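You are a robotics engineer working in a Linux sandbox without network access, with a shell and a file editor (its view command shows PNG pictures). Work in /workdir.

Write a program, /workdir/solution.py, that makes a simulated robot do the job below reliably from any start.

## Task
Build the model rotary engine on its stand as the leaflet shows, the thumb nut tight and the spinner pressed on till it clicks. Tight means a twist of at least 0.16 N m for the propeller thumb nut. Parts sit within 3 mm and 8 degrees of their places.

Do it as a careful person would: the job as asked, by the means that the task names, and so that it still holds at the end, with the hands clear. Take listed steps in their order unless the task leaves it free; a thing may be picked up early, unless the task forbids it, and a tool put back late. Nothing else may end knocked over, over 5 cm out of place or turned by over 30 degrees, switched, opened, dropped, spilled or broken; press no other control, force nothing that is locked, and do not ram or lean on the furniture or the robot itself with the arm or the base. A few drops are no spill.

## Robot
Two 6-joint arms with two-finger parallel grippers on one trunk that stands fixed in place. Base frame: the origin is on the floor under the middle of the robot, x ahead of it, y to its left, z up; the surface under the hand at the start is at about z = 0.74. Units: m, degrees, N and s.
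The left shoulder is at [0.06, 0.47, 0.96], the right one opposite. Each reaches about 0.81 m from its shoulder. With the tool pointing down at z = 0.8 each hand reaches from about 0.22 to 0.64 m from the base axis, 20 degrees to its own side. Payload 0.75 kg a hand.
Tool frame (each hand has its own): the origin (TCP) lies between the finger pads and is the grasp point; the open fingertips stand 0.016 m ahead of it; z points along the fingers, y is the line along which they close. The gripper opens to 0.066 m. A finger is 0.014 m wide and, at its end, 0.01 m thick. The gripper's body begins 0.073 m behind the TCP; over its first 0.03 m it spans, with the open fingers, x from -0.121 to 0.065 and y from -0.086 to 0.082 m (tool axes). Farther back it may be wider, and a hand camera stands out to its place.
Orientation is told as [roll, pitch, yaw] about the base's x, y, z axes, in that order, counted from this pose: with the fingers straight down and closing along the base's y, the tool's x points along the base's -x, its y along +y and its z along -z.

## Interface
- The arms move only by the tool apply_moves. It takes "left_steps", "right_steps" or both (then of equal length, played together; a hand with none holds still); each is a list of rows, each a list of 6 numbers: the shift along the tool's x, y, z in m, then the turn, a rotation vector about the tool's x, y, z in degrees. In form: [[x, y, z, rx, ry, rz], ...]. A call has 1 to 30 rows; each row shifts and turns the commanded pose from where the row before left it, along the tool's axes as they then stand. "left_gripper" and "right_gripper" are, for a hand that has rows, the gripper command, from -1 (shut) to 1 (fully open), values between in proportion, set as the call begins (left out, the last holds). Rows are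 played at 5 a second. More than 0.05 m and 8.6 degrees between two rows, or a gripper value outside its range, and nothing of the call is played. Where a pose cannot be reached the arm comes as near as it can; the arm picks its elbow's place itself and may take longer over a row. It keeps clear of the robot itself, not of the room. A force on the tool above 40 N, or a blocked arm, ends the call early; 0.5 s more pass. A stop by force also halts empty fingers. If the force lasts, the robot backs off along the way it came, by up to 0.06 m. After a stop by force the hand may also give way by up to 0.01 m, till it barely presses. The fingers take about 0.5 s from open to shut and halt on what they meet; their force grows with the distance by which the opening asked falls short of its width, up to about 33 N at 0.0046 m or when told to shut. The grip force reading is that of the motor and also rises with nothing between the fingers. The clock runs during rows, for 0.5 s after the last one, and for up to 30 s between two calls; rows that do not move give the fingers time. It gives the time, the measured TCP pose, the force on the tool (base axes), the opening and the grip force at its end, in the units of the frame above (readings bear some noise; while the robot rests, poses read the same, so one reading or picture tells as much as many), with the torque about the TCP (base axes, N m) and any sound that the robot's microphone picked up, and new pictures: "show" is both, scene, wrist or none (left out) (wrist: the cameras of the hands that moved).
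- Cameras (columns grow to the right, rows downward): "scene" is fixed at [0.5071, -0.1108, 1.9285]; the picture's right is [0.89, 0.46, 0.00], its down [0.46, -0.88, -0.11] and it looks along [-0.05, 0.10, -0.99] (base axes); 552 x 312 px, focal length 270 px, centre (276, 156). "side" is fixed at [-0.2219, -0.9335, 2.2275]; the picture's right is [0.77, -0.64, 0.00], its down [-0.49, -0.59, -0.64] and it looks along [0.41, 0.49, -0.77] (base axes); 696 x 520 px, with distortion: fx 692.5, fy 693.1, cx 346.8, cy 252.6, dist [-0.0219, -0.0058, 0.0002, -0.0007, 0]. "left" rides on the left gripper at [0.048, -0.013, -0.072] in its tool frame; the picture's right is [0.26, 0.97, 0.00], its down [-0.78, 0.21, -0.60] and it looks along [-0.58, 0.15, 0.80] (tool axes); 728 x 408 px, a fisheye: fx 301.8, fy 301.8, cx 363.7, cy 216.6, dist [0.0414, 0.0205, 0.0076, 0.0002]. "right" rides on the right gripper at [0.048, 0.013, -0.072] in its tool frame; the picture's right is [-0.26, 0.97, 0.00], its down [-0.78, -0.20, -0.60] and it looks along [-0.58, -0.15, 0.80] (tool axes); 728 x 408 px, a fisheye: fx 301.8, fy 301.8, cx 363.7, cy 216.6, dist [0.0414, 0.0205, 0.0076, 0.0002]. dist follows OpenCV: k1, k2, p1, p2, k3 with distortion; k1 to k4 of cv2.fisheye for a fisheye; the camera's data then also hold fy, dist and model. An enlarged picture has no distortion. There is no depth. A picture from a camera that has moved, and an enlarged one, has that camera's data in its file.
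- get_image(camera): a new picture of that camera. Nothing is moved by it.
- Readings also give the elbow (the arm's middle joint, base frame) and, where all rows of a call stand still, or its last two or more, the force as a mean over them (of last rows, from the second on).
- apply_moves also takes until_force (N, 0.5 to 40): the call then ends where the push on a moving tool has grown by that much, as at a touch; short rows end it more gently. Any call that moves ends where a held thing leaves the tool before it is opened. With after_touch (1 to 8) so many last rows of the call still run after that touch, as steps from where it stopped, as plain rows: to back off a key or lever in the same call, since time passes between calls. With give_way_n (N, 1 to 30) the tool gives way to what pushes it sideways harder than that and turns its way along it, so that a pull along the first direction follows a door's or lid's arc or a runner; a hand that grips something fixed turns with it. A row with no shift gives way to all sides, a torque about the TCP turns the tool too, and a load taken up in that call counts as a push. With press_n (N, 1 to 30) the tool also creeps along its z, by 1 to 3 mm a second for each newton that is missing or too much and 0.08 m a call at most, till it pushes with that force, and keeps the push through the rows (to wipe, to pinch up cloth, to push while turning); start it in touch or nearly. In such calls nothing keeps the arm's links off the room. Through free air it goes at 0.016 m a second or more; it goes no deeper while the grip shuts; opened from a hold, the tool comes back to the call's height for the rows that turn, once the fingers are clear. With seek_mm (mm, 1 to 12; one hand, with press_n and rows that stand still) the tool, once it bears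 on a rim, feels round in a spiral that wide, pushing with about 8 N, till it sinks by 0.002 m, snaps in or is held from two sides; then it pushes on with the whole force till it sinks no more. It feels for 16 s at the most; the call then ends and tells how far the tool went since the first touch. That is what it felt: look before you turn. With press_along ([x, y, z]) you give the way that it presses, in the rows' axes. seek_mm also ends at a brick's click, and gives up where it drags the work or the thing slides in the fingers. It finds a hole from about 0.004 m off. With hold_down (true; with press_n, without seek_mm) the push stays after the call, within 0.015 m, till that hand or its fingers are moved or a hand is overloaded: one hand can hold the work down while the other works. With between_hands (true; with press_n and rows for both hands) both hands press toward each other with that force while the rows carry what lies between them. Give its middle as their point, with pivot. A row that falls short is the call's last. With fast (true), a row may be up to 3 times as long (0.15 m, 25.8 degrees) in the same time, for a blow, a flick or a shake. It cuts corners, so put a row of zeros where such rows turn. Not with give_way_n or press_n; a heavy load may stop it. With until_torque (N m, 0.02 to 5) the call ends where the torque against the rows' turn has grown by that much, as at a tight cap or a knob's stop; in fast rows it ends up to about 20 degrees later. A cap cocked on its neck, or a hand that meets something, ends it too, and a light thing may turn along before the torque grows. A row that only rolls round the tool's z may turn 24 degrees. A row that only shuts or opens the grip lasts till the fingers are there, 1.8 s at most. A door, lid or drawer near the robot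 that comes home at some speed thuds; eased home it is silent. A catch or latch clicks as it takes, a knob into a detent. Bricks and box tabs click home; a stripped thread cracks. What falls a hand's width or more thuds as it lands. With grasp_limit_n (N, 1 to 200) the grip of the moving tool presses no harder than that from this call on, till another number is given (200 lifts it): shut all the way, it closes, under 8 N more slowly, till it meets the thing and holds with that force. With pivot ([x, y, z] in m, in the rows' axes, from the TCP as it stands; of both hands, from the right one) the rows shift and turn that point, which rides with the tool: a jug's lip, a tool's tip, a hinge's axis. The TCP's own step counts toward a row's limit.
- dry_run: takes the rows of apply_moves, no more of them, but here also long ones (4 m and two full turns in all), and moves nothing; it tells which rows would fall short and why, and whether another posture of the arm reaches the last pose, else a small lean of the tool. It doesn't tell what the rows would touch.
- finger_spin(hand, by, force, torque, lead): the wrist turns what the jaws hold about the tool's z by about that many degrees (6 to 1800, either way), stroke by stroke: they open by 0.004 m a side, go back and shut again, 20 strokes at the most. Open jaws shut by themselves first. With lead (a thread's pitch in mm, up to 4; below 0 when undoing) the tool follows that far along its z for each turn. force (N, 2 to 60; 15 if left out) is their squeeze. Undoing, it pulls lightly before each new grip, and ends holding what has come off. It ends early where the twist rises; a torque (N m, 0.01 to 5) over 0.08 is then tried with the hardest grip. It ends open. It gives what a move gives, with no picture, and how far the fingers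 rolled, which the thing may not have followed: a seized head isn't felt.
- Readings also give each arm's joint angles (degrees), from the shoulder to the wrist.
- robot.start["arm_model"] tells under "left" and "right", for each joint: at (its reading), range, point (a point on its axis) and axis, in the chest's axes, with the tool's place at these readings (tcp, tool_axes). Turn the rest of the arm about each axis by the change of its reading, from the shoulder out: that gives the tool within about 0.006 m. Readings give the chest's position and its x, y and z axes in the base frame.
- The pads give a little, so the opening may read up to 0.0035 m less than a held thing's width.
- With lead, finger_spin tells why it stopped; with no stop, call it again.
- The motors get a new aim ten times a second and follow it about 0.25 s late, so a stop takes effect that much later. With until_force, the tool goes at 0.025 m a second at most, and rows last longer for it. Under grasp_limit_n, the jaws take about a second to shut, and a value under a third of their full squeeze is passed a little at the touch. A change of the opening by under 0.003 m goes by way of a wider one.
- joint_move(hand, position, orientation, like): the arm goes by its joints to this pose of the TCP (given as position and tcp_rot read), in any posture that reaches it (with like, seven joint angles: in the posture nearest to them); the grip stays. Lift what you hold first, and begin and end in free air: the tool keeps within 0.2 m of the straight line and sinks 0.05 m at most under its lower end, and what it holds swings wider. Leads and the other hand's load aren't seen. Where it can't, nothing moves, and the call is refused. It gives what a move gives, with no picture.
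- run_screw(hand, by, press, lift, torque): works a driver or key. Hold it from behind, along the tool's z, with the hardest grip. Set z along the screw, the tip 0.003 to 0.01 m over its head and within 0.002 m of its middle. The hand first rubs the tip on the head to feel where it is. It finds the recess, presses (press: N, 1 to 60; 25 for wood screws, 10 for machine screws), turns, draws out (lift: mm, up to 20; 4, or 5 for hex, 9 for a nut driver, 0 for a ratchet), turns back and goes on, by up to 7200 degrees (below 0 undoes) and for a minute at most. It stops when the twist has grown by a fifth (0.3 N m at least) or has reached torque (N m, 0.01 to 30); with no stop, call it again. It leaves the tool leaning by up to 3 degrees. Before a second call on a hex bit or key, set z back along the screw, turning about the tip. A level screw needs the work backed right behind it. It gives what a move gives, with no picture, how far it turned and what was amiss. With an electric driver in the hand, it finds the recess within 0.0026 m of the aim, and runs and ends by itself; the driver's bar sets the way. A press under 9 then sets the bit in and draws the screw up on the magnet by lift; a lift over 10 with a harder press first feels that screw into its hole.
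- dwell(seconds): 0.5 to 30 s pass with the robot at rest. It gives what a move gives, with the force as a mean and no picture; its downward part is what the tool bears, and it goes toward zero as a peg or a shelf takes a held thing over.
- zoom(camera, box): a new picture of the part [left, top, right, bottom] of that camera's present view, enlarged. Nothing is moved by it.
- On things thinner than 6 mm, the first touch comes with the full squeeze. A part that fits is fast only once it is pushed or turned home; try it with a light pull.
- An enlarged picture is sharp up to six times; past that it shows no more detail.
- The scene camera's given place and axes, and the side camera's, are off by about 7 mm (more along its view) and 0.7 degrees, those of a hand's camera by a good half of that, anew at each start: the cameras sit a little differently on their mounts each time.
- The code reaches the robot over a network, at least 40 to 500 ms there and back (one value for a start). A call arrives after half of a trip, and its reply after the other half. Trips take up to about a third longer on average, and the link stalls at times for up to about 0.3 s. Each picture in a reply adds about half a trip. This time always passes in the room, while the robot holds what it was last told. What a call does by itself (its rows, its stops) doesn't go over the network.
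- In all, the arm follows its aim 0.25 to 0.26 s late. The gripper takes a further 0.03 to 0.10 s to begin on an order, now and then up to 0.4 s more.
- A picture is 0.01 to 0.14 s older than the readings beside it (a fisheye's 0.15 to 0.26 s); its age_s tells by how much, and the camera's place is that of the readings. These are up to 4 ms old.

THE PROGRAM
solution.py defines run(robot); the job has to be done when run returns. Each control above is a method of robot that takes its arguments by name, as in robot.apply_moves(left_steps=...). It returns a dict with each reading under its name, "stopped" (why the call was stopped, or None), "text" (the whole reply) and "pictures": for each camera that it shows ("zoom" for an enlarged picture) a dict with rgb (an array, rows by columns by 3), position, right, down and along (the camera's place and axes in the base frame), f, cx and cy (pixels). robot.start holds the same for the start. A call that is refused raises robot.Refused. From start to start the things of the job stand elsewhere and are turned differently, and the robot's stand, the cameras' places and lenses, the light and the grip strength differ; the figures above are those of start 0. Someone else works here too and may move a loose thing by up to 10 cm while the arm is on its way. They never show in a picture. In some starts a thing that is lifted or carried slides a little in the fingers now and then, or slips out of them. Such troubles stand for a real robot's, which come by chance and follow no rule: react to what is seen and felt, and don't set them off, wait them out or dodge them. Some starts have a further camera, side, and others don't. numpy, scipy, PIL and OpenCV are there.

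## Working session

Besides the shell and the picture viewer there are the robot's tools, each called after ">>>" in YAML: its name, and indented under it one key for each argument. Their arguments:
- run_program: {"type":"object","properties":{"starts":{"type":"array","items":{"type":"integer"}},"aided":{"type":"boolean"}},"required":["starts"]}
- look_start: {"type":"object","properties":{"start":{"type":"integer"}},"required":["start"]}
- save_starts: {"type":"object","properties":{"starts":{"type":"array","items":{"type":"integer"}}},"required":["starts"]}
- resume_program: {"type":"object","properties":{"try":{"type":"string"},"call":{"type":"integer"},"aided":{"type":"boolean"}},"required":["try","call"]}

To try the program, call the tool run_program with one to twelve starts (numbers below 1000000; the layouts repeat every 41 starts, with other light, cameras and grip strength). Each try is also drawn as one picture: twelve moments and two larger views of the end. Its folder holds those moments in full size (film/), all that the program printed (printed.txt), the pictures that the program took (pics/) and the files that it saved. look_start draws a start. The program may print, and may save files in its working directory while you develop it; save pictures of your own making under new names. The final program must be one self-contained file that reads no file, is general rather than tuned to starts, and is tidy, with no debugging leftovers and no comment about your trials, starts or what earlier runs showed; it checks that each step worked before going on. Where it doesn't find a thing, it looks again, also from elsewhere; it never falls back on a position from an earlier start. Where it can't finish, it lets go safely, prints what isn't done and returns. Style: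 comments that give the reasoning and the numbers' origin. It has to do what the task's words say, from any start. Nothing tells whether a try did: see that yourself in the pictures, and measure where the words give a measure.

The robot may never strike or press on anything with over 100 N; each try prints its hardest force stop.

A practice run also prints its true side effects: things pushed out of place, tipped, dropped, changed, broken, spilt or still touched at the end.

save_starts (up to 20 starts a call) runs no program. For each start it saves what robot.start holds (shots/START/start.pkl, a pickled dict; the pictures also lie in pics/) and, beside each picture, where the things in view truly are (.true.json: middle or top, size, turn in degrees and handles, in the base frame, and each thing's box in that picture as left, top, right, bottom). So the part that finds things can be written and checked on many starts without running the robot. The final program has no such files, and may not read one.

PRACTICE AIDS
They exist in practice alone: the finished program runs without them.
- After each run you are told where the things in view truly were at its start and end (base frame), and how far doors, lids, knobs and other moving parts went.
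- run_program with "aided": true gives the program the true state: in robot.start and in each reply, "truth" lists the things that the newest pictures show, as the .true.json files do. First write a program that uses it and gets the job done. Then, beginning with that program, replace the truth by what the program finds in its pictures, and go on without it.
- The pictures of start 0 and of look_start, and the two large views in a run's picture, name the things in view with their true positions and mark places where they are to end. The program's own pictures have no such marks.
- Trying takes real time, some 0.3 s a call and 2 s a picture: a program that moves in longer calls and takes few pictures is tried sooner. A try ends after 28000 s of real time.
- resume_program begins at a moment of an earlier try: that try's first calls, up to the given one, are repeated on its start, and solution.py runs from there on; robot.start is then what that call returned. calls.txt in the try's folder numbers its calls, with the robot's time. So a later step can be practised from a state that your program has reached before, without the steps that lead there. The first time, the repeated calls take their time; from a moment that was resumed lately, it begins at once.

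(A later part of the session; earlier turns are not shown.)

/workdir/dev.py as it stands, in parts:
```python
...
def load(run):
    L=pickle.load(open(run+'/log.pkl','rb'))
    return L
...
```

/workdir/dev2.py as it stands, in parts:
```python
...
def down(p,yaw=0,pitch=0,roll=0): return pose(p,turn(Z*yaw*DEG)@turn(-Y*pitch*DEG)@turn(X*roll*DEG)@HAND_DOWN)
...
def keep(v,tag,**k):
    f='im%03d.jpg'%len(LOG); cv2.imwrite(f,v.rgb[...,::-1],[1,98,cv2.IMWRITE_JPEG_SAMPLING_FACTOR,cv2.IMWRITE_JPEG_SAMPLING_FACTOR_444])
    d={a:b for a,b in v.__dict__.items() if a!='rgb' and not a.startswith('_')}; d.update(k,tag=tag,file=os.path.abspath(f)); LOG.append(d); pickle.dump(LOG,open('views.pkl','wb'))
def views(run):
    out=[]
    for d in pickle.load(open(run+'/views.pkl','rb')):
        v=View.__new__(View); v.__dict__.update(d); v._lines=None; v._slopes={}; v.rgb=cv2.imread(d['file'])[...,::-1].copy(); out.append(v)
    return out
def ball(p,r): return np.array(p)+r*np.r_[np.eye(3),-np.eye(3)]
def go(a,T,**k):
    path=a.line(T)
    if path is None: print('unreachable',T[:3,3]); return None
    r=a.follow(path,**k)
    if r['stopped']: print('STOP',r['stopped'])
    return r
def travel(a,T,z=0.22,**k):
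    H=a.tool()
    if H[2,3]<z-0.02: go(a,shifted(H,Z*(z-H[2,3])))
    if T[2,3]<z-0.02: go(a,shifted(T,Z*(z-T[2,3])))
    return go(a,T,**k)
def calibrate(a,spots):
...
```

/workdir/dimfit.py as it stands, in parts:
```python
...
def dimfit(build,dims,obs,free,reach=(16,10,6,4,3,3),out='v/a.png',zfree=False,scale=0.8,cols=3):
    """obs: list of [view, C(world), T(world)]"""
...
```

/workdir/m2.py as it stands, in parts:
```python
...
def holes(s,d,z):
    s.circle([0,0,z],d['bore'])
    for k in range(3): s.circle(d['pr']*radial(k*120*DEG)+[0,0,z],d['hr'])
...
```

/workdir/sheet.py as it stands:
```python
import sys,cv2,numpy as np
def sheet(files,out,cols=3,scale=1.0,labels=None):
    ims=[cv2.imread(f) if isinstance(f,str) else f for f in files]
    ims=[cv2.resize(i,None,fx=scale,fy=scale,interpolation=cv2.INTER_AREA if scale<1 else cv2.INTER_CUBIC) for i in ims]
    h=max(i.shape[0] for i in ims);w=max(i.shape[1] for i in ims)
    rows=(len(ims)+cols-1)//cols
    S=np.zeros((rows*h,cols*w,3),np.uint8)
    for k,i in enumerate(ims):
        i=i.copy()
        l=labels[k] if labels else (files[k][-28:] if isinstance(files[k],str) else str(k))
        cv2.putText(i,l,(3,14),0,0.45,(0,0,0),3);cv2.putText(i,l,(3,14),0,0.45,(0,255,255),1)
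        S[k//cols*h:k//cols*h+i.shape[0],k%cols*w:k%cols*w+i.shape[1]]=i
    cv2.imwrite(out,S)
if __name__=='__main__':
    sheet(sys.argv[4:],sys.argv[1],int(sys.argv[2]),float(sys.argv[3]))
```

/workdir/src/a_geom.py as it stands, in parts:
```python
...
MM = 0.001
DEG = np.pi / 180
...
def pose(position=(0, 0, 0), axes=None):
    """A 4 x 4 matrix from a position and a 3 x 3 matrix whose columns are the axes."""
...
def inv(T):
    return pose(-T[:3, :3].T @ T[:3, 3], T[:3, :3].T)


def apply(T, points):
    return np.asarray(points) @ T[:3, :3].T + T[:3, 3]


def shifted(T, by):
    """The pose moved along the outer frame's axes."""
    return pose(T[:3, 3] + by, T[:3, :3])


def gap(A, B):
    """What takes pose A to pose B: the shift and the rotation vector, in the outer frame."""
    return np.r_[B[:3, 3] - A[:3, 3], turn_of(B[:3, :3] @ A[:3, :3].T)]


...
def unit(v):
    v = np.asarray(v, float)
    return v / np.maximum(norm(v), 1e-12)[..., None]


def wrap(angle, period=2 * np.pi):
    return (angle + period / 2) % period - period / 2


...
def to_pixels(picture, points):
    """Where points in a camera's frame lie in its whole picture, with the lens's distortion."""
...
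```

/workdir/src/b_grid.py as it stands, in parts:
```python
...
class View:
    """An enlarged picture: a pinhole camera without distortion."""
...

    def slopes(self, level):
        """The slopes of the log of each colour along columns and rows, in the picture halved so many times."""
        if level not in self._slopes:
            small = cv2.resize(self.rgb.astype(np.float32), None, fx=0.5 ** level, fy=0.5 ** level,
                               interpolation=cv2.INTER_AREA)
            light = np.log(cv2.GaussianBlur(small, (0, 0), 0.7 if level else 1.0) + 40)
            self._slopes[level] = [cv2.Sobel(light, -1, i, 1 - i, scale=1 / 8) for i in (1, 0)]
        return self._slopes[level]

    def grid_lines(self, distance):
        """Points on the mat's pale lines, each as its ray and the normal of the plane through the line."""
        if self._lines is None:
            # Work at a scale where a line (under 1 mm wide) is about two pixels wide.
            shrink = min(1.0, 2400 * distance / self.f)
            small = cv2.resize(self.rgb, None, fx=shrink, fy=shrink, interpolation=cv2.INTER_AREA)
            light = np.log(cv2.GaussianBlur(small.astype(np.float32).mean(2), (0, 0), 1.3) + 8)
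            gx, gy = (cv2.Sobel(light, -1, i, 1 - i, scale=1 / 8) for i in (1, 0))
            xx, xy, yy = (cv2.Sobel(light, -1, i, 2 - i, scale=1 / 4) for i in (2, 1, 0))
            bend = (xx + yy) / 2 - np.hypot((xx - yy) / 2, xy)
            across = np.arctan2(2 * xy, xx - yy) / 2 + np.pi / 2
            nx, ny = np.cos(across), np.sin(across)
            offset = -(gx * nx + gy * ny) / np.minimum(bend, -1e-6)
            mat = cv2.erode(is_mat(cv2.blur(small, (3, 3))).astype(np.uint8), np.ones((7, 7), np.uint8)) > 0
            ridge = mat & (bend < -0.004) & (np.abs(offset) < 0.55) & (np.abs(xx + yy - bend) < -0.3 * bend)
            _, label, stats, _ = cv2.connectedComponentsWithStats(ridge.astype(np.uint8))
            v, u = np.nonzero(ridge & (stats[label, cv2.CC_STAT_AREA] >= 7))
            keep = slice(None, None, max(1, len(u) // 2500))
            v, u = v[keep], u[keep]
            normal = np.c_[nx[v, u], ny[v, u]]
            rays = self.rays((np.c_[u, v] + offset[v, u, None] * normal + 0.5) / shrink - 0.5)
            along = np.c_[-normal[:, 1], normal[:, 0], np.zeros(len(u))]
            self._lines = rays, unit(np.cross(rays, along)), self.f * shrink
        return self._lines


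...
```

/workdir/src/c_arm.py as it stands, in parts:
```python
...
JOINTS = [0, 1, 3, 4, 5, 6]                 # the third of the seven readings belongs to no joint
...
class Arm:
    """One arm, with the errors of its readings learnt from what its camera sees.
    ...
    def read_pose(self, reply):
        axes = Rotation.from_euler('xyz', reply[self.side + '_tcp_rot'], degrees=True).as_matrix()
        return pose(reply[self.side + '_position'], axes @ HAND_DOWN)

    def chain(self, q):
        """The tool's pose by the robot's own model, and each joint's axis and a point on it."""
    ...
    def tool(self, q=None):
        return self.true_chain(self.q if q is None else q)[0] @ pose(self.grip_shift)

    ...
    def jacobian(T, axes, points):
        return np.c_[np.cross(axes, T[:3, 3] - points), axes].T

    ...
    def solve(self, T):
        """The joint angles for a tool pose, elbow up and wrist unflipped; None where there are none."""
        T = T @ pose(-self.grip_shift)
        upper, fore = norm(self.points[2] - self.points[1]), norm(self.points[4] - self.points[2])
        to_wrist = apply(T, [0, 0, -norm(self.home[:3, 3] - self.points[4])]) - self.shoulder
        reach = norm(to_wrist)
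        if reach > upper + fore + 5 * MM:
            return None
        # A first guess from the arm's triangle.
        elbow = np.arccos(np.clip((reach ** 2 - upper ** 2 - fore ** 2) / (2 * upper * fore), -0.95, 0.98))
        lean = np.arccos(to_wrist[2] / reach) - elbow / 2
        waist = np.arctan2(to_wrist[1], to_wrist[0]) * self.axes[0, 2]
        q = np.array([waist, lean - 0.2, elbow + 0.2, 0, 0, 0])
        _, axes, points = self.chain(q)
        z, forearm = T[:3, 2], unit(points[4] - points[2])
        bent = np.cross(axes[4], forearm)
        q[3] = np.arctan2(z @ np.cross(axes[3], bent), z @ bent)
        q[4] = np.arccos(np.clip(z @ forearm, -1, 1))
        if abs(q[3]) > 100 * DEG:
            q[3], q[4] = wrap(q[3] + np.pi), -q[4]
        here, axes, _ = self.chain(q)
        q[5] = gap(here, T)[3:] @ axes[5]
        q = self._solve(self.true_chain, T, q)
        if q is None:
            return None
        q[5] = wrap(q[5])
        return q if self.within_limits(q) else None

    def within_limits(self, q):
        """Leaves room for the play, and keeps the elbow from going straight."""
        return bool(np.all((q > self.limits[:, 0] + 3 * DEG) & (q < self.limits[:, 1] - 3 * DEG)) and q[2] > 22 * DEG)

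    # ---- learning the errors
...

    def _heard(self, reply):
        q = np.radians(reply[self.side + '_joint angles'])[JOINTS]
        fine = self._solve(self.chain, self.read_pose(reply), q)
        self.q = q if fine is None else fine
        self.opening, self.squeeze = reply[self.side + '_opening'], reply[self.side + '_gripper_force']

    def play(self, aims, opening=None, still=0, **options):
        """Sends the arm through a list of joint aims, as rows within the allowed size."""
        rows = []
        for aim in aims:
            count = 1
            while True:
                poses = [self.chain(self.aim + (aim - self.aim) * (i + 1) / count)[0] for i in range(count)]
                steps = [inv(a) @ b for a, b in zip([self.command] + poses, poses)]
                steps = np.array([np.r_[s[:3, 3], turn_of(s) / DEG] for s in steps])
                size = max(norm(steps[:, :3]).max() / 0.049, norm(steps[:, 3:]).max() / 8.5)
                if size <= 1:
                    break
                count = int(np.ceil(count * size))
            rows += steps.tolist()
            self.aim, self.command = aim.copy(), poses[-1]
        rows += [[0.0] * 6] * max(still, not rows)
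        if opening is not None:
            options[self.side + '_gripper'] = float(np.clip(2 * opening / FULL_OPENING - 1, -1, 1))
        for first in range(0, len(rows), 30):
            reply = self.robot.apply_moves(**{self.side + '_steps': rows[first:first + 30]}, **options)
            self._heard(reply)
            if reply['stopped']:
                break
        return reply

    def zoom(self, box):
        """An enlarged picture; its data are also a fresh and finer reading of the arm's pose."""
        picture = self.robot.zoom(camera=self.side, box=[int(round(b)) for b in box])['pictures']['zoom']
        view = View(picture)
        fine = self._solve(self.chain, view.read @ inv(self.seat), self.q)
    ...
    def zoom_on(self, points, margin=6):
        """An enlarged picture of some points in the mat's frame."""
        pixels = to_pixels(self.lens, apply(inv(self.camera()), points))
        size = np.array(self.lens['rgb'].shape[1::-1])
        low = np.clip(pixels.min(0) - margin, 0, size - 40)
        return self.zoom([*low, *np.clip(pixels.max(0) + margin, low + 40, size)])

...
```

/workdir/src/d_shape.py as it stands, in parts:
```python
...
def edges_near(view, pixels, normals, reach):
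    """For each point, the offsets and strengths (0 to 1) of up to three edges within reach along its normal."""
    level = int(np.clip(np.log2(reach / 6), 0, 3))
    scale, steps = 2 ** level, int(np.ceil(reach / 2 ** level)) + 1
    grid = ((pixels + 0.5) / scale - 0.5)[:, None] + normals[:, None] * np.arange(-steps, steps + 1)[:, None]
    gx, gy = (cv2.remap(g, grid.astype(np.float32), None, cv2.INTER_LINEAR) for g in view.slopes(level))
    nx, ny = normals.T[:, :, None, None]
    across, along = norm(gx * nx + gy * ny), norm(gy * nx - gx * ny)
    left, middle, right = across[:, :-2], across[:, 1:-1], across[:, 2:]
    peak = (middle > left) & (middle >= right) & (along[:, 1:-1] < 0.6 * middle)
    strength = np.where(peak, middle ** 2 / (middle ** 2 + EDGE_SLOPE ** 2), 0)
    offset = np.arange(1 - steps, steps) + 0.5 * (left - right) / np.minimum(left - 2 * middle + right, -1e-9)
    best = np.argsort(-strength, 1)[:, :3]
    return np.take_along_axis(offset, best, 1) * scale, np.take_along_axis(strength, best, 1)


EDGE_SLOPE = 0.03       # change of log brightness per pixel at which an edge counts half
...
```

View /workdir/v/a.png

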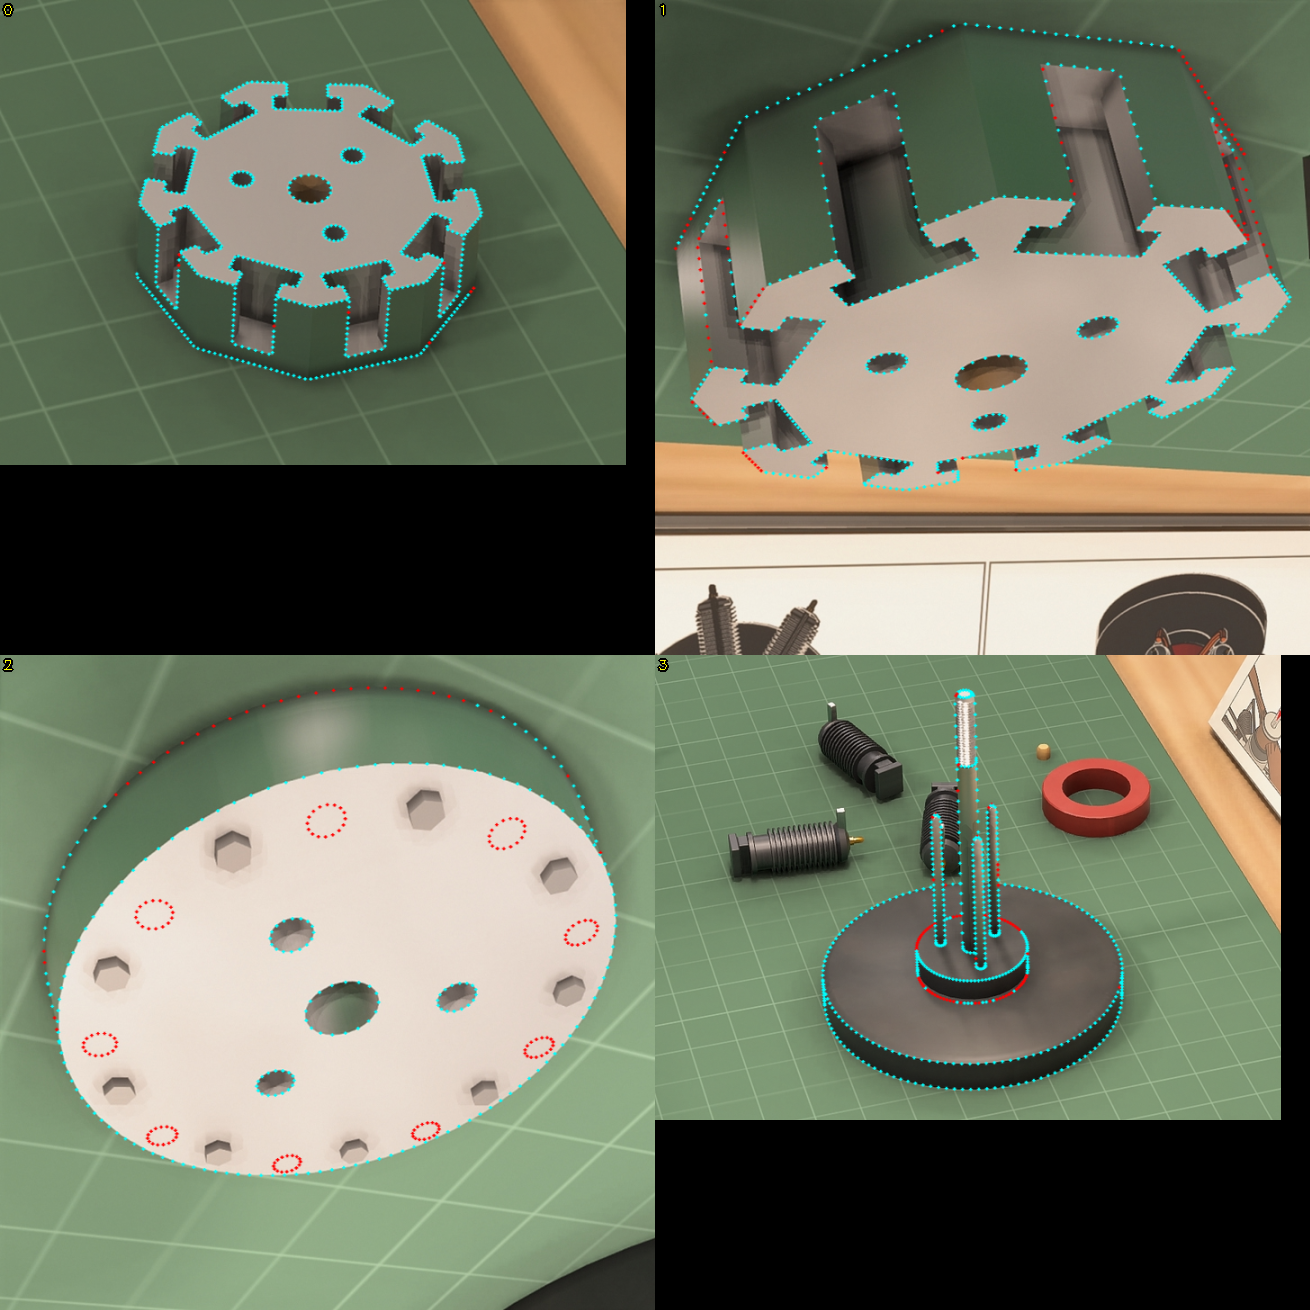

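```bash
cd /workdir
python3 - <<'E'
s=open('/workdir/src/b_grid.py').read()
a=s.index("    def slopes(self"); b=s.index("    def grid_lines(self")
s=s[:a]+'''    def slopes(self, level):
        """Each colour's slope along columns and rows, and the brightness, in the picture halved so many times."""
        if level not in self._slopes:
            small = cv2.resize(self.rgb.astype(np.float32), None, fx=0.5 ** level, fy=0.5 ** level,
                               interpolation=cv2.INTER_AREA)
            small = cv2.GaussianBlur(small, (0, 0), 0.7 if level else 1.0)
            self._slopes[level] = [cv2.Sobel(small, -1, i, 1 - i, scale=1 / 8) for i in (1, 0)] + [small.mean(2) + 40]
        return self._slopes[level]

'''+s[b:]
open('/workdir/src/b_grid.py','w').write(s)
s=open('/workdir/src/d_shape.py').read()
s=s.replace("gx, gy = (cv2.remap","gx, gy, light = (cv2.remap").replace("(middle ** 2 + EDGE_SLOPE ** 2), 0)","(middle ** 2 + (EDGE_SLOPE * light[:, 1:-1]) ** 2 + 1e-9), 0)")
open('/workdir/src/d_shape.py','w').write(s)
s=open('/workdir/src/c_arm.py').read()
a=s.index("    def _heard"); b=s.index("    def play(")
s=s[:a]+'''    def _heard(self, reply):
        """Joint angles and pose are each rounded; together they tell the angles more finely."""
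        rough = q = np.radians(reply[self.side + '_joint angles'])[JOINTS]
        read, W = self.read_pose(reply), np.diag(np.r_[[0.06 * MM] * 3, [0.04 * DEG] * 3] ** -2)
        for _ in range(2):
            T, axes, points = self.chain(q)
            J, firm = self.jacobian(T, axes, points), (0.04 * DEG) ** -2
            q = q + np.linalg.solve(J.T @ W @ J + firm * np.eye(6), J.T @ W @ gap(T, read) + firm * (rough - q))
        self.q = q
        self.opening, self.squeeze = reply[self.side + '_opening'], reply[self.side + '_gripper_force']

'''+s[b:]
s=s.replace("and q[2] > 22 * DEG)","and q[2] > 22 * DEG\n                    and q[4] > 10 * DEG and abs(q[3]) < 110 * DEG)")
s=s.replace('''        if abs(q[3]) > 100 * DEG:
            q[3], q[4] = wrap(q[3] + np.pi), -q[4]
''','')
s=s.replace('''            if reply['stopped']:
                break
        return reply''','''            if reply['stopped']:
                break
        if np.any(np.abs(self.aim - self.q - self.slack) > self.PLAY + 2 * DEG) and not options.get('until_force'):
            print('MISMATCH', (self.aim - self.q) / DEG, self.q / DEG, [l for l in reply['text'].split('\\n') if not l.startswith(('left_', 'right_', 'chest', 'clock', 'truth'))])
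            self.aim = self.q + self.slack
            self.command = self.chain(self.aim)[0]
        return reply''')
open('/workdir/src/c_arm.py','w').write(s)
E
cat > solution.py <<'E'
import sys; sys.path.insert(0,'/workdir')
from dev2 import *
def run(robot):
    pickle.dump(robot.start,open('start.pkl','wb'))
    mat=pose([0.0053,0.0015,0.749]); L,R=Arm(robot,'left',mat),Arm(robot,'right',mat)
    S=np.array([0.5053,0.0206,0]); side=robot.start['pictures']['side']; Cs=np.load('/workdir/side3.npy')
    def side_zoom(p,r,tag,**k):
        px=to_pixels(side,apply(inv(Cs),ball(p,r))); v=View(robot.zoom(camera='side',box=[int(x) for x in [*np.maximum(px.min(0),0),*np.minimum(px.max(0),[696,520])]])['pictures']['zoom']); v.pose=Cs; keep(v,tag,**k)
    def refresh(a): a._heard(robot.dwell(seconds=0.5))
    go(L,down([0.3,0.4,0.25]))
    for a,sg in((R,-1),(L,1)):
        calibrate(a,[([0.42,sg*0.26,0.15],-sg*40,0,0),([0.5,sg*0.3,0.12],-sg*40+100,10,0),([0.42,sg*0.22,0.16],-sg*40-100,0,0),([0.36,sg*0.33,0.10],0,-10,15),([0.5,sg*0.22,0.2],-sg*40,25,-10),([0.38,sg*0.12,0.16],-sg*40,10,10)])
        go(a,down([0.40,sg*0.22,0.15],-sg*40))
        for o in (66,50,35,20,8,0,66):
            a.play([],opening=o*MM,still=5)
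            v=a.zoom_on(apply(a.tool(),[[x,y*(o/2+8)*MM,z] for x in(-0.01,0.01) for y in(-1,1) for z in(-0.012,0.02)])); keep(v,'fingers',side=a.side,opening=a.opening,asked=o,tool=a.tool())
        go(a,down([0.3,sg*0.4,0.25]))
    pickle.dump({a.side:(a.errors,a.sightings) for a in(L,R)},open('cal.pkl','wb'))
    side_zoom([0.298,0.036,0.007],0.135,'prop'); side_zoom([0.298,0.036,0.007],0.04,'prop'); side_zoom([0.298,-0.04,0.007],0.065,'prop')
    for p,tag in (([0.415,-0.386,0.005],'boss'),([0.42,-0.33,0.01],'washer'),([0.5,-0.26,0.008],'nut'),([0.295,-0.18,0.012],'spinner'),([0.6,0.15,0.006],'ring')): side_zoom(p,0.045,tag)
    side_zoom(S+Z*0.12,0.045,'tips')
    # silhouettes of the left hand seen by the side camera
    P=np.array([0.40,0.24,0.10]); side_zoom(P+Z*0.07,0.17,'empty')
    for yaw,pitch,roll in [(y,0,0) for y in (-150,-120,-90,-60,-30,0,30,60,90)]+[(-100,30,0),(-10,0,-35),(80,-30,0),(-10,0,30),(-100,-25,0),(80,25,0)]:
        if go(L,down(P,yaw,pitch,roll),still=3) is None: continue
        refresh(L); side_zoom(P+Z*0.07,0.17,'hull',tool=L.tool(),q=L.q); 
        if pitch==0 and roll==0 or yaw==-10: side_zoom(P+Z*0.02,0.06,'hullf',tool=L.tool(),q=L.q)
    # propeller from above
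    for yaw,pitch,p in ((-60,0,[0.32,0.0,0.14]),):
        go(L,down(p,yaw,pitch),still=3); keep(L.zoom_on(ball([0.298,0.036,0],0.13)),'prop')
    # is the stand or its hub loose?
    side_zoom(S+Z*0.07,0.1,'before')
    d=unit(S-L.shoulder*[1,1,0]); yaw=np.degrees(np.arctan2(d[1],d[0]))
    T=down(S-d*0.085+Z*0.018,yaw,25); travel(L,T,opening=0,still=2); print(L.tool()[:3,3]*1000,T[:3,3]*1000)
    for i in range(1,6):
        r=L.play([L.solve(shifted(T,d*0.004*i))+L.PLAY*np.sign(L.solve(shifted(T,d*0.004))-L.solve(T))],until_force=35); print((L.tool()[:3,3]-T[:3,3])@d*1000,r['left_wrist_force'],r['stopped'])
    side_zoom(S+Z*0.07,0.1,'pushed')
    go(L,T); go(L,shifted(T,Z*0.15)); side_zoom(S+Z*0.07,0.1,'after')
    print(r['text'])
E
```

```text
(no output)
```

>>> run_program:
  starts: [3]
  aided: true

```text
start 3: the program ran to its end; ended at 219 s after 141 calls; force stops 2, the hardest at 40 N; side effects: none; picture: runs/007_start3/film.png
truly, at the start (base frame, m): mounting ring middle [0.601, 0.149, 0.755], turned -103.0 degrees; intake pipe ring middle [0.645, 0.398, 0.757], turned -29.0 degrees; crankcase middle [0.585, -0.149, 0.759], turned -90.0 degrees; finned cylinder middle [0.321, 0.431, 0.763], turned 84.0 degrees; finned cylinder middle [0.319, 0.371, 0.763], turned 20.0 degrees; finned cylinder middle [0.5, 0.21, 0.763], turned 109.0 degrees; finned cylinder middle [0.492, 0.493, 0.749], turned -156.0 degrees; finned cylinder middle [0.374, 0.437, 0.763], turned 71.0 degrees; finned cylinder middle [0.523, 0.14, 0.763], turned -108.0 degrees; finned cylinder middle [0.435, 0.414, 0.763], turned -90.0 degrees; finned cylinder middle [0.45, 0.144, 0.763], turned -5.0 degrees; finned cylinder middle [0.364, 0.26,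 0.763], turned -19.0 degrees; crankcase cover middle [0.415, -0.125, 0.754], turned 114.0 degrees; push rod ring middle [0.649, -0.344, 0.756], turned -44.0 degrees; propeller boss middle [0.415, -0.386, 0.754], turned 163.0 degrees; wooden propeller middle [0.298, 0.036, 0.756], turned -90.0 degrees
truly, at the end (base frame, m): mounting ring middle [0.601, 0.149, 0.755], turned -104.0 degrees; intake pipe ring middle [0.645, 0.398, 0.757], turned -29.0 degrees; crankcase middle [0.585, -0.149, 0.759], turned -90.0 degrees; finned cylinder middle [0.321, 0.431, 0.763], turned 83.0 degrees; finned cylinder middle [0.319, 0.371, 0.763], turned 20.0 degrees; finned cylinder middle [0.5, 0.21, 0.763], turned 109.0 degrees; finned cylinder middle [0.492, 0.493, 0.749], turned -156.0 degrees; finned cylinder middle [0.374, 0.437, 0.763], turned 71.0 degrees; finned cylinder middle [0.523, 0.14, 0.763], turned -108.0 degrees; finned cylinder middle [0.435, 0.414, 0.763], turned -90.0 degrees; finned cylinder middle [0.45, 0.144, 0.763], turned -5.0 degrees; finned cylinder middle [0.364, 0.26, 0.763], turned -19.0 degrees; crankcase cover middle [0.415, -0.125, 0.754], turned 114.0 degrees; push rod ring middle [0.649, -0.345, 0.756], turned -44.0 degrees; propeller boss middle [0.415, -0.386, 0.754], turned 163.0 degrees; wooden propeller middle [0.298, 0.036, 0.756], turned -90.0 degrees
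13  0.62 -0.16 -0.82 -0.14  0.42 -0.25  0.55 -0.11 -0.33 -0.38 -0.16]
[[-0.03  0.1   0.06 -0.01 -0.    0.01]
 [ 0.1   0.08  0.03 -0.02  0.01  0.01]
 [ 0.13 -0.12  0.29  0.01  0.03 -0.01]
 [-0.09 -0.16 -0.09  0.02  0.   -0.  ]
 [ 0.05 -0.02 -0.11 -0.01 -0.    0.01]
 [-0.16  0.11 -0.19  0.02 -0.02 -0.01]]
phase [-3.94 -4.41] [[ 0.41 -0.47 -1.06  0.84  0.3  -0.02]
 [-0.17  0.91 -0.59  0.06  0.25 -0.44]]
errors [ 0.19  0.13 -0.07 -0.49  1.29 -0.09 -0.33 -0.26 -0.15  0.04 -0.08 -0.08  0.19  0.66 -0.15  0.55  0.75 -0.06 -0.25  0.16 -0.35]
[[-0.05  0.14  0.13 -0.03 -0.03  0.  ]
 [-0.1  -0.05  0.08 -0.01 -0.02 -0.01]
 [-0.1   0.07 -0.11  0.    0.01 -0.01]
 [ 0.13 -0.05  0.07  0.02  0.05  0.02]
 [ 0.1  -0.05 -0.13  0.02  0.01 -0.01]
 [ 0.02 -0.05 -0.05 -0.01 -0.02  0.01]]
MISMATCH [-0.02  2.16  0.95  0.5  -2.54  0.2 ] [43.56 39.68 90.19  2.61 22.58 -1.42] ["left joints allow a turn about the tool's z of: [170.0, -170.0]", 'stops so far: 1, the hardest at 40 N', 'stopped in row 8 (left hand): the force on the tool passed its limit at 40 N (the readings are from after the stop); the commanded pose is now the measured one']
STOP stopped in row 8 (left hand): the force on the tool passed its limit at 40 N (the readings are from after the stop); the commanded pose is now the measured one
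[443.69  79.9   27.85] [444.99  80.5   18.  ]
-0.18782737235927383 [-0.8, 2.1, 6.4] stopped in row 1 (left hand): the force on the tool passed its limit at 40 N (the readings are from after the stop); the commanded pose is now the measured one
0.8065400284262314 [-4.5, 4.3, 1.0] None
6.452347308021251 [-6.0, 6.2, 1.9] None
10.694927639849322 [-6.7, 7.8, 3.1] None
15.188858275984078 [-5.4, 5.7, 1.9] None
clock: 215.2
left_position: [0.4757, 0.0714, 0.7929]
left_tcp_rot: [-1.2, -28.3, -42.7]
left_wrist_force: [-5.4, 5.7, 1.9]
left_torque: [-0.15, -0.11, 0.04]
left_opening: 0.0
left_gripper_force: 0.1
left_joint angles: [43.5, 40.8, 0.0, 86.0, 1.9, 24.9, -1.1]
left_elbow: [0.2352, 0.3062, 1.1483]
right_position: [0.3179, -0.3947, 1.0016]
right_tcp_rot: [-0.9, -2.8, -0.1]
right_wrist_force: [1.1, 0.3, 0.0]
right_torque: [-0.01, 0.01, 0.0]
right_opening: 0.0662
right_gripper_force: 0.1
right_joint angles: [17.5, -17.5, 0.0, 119.6, -1.7, 75.5, 17.9]
right_elbow: [0.0285, -0.4837, 1.2652]
left joints allow a turn about the tool's z of: [170.0, -170.0]
chest position: [-0.0003, -0.0001, 0.9601]
chest axes: [[1.0, 0.0, 0.0], [0.0, 1.0, 0.0], [0.0, 0.0, 1.0]]
stops so far: 2, the hardest at 40 N
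```

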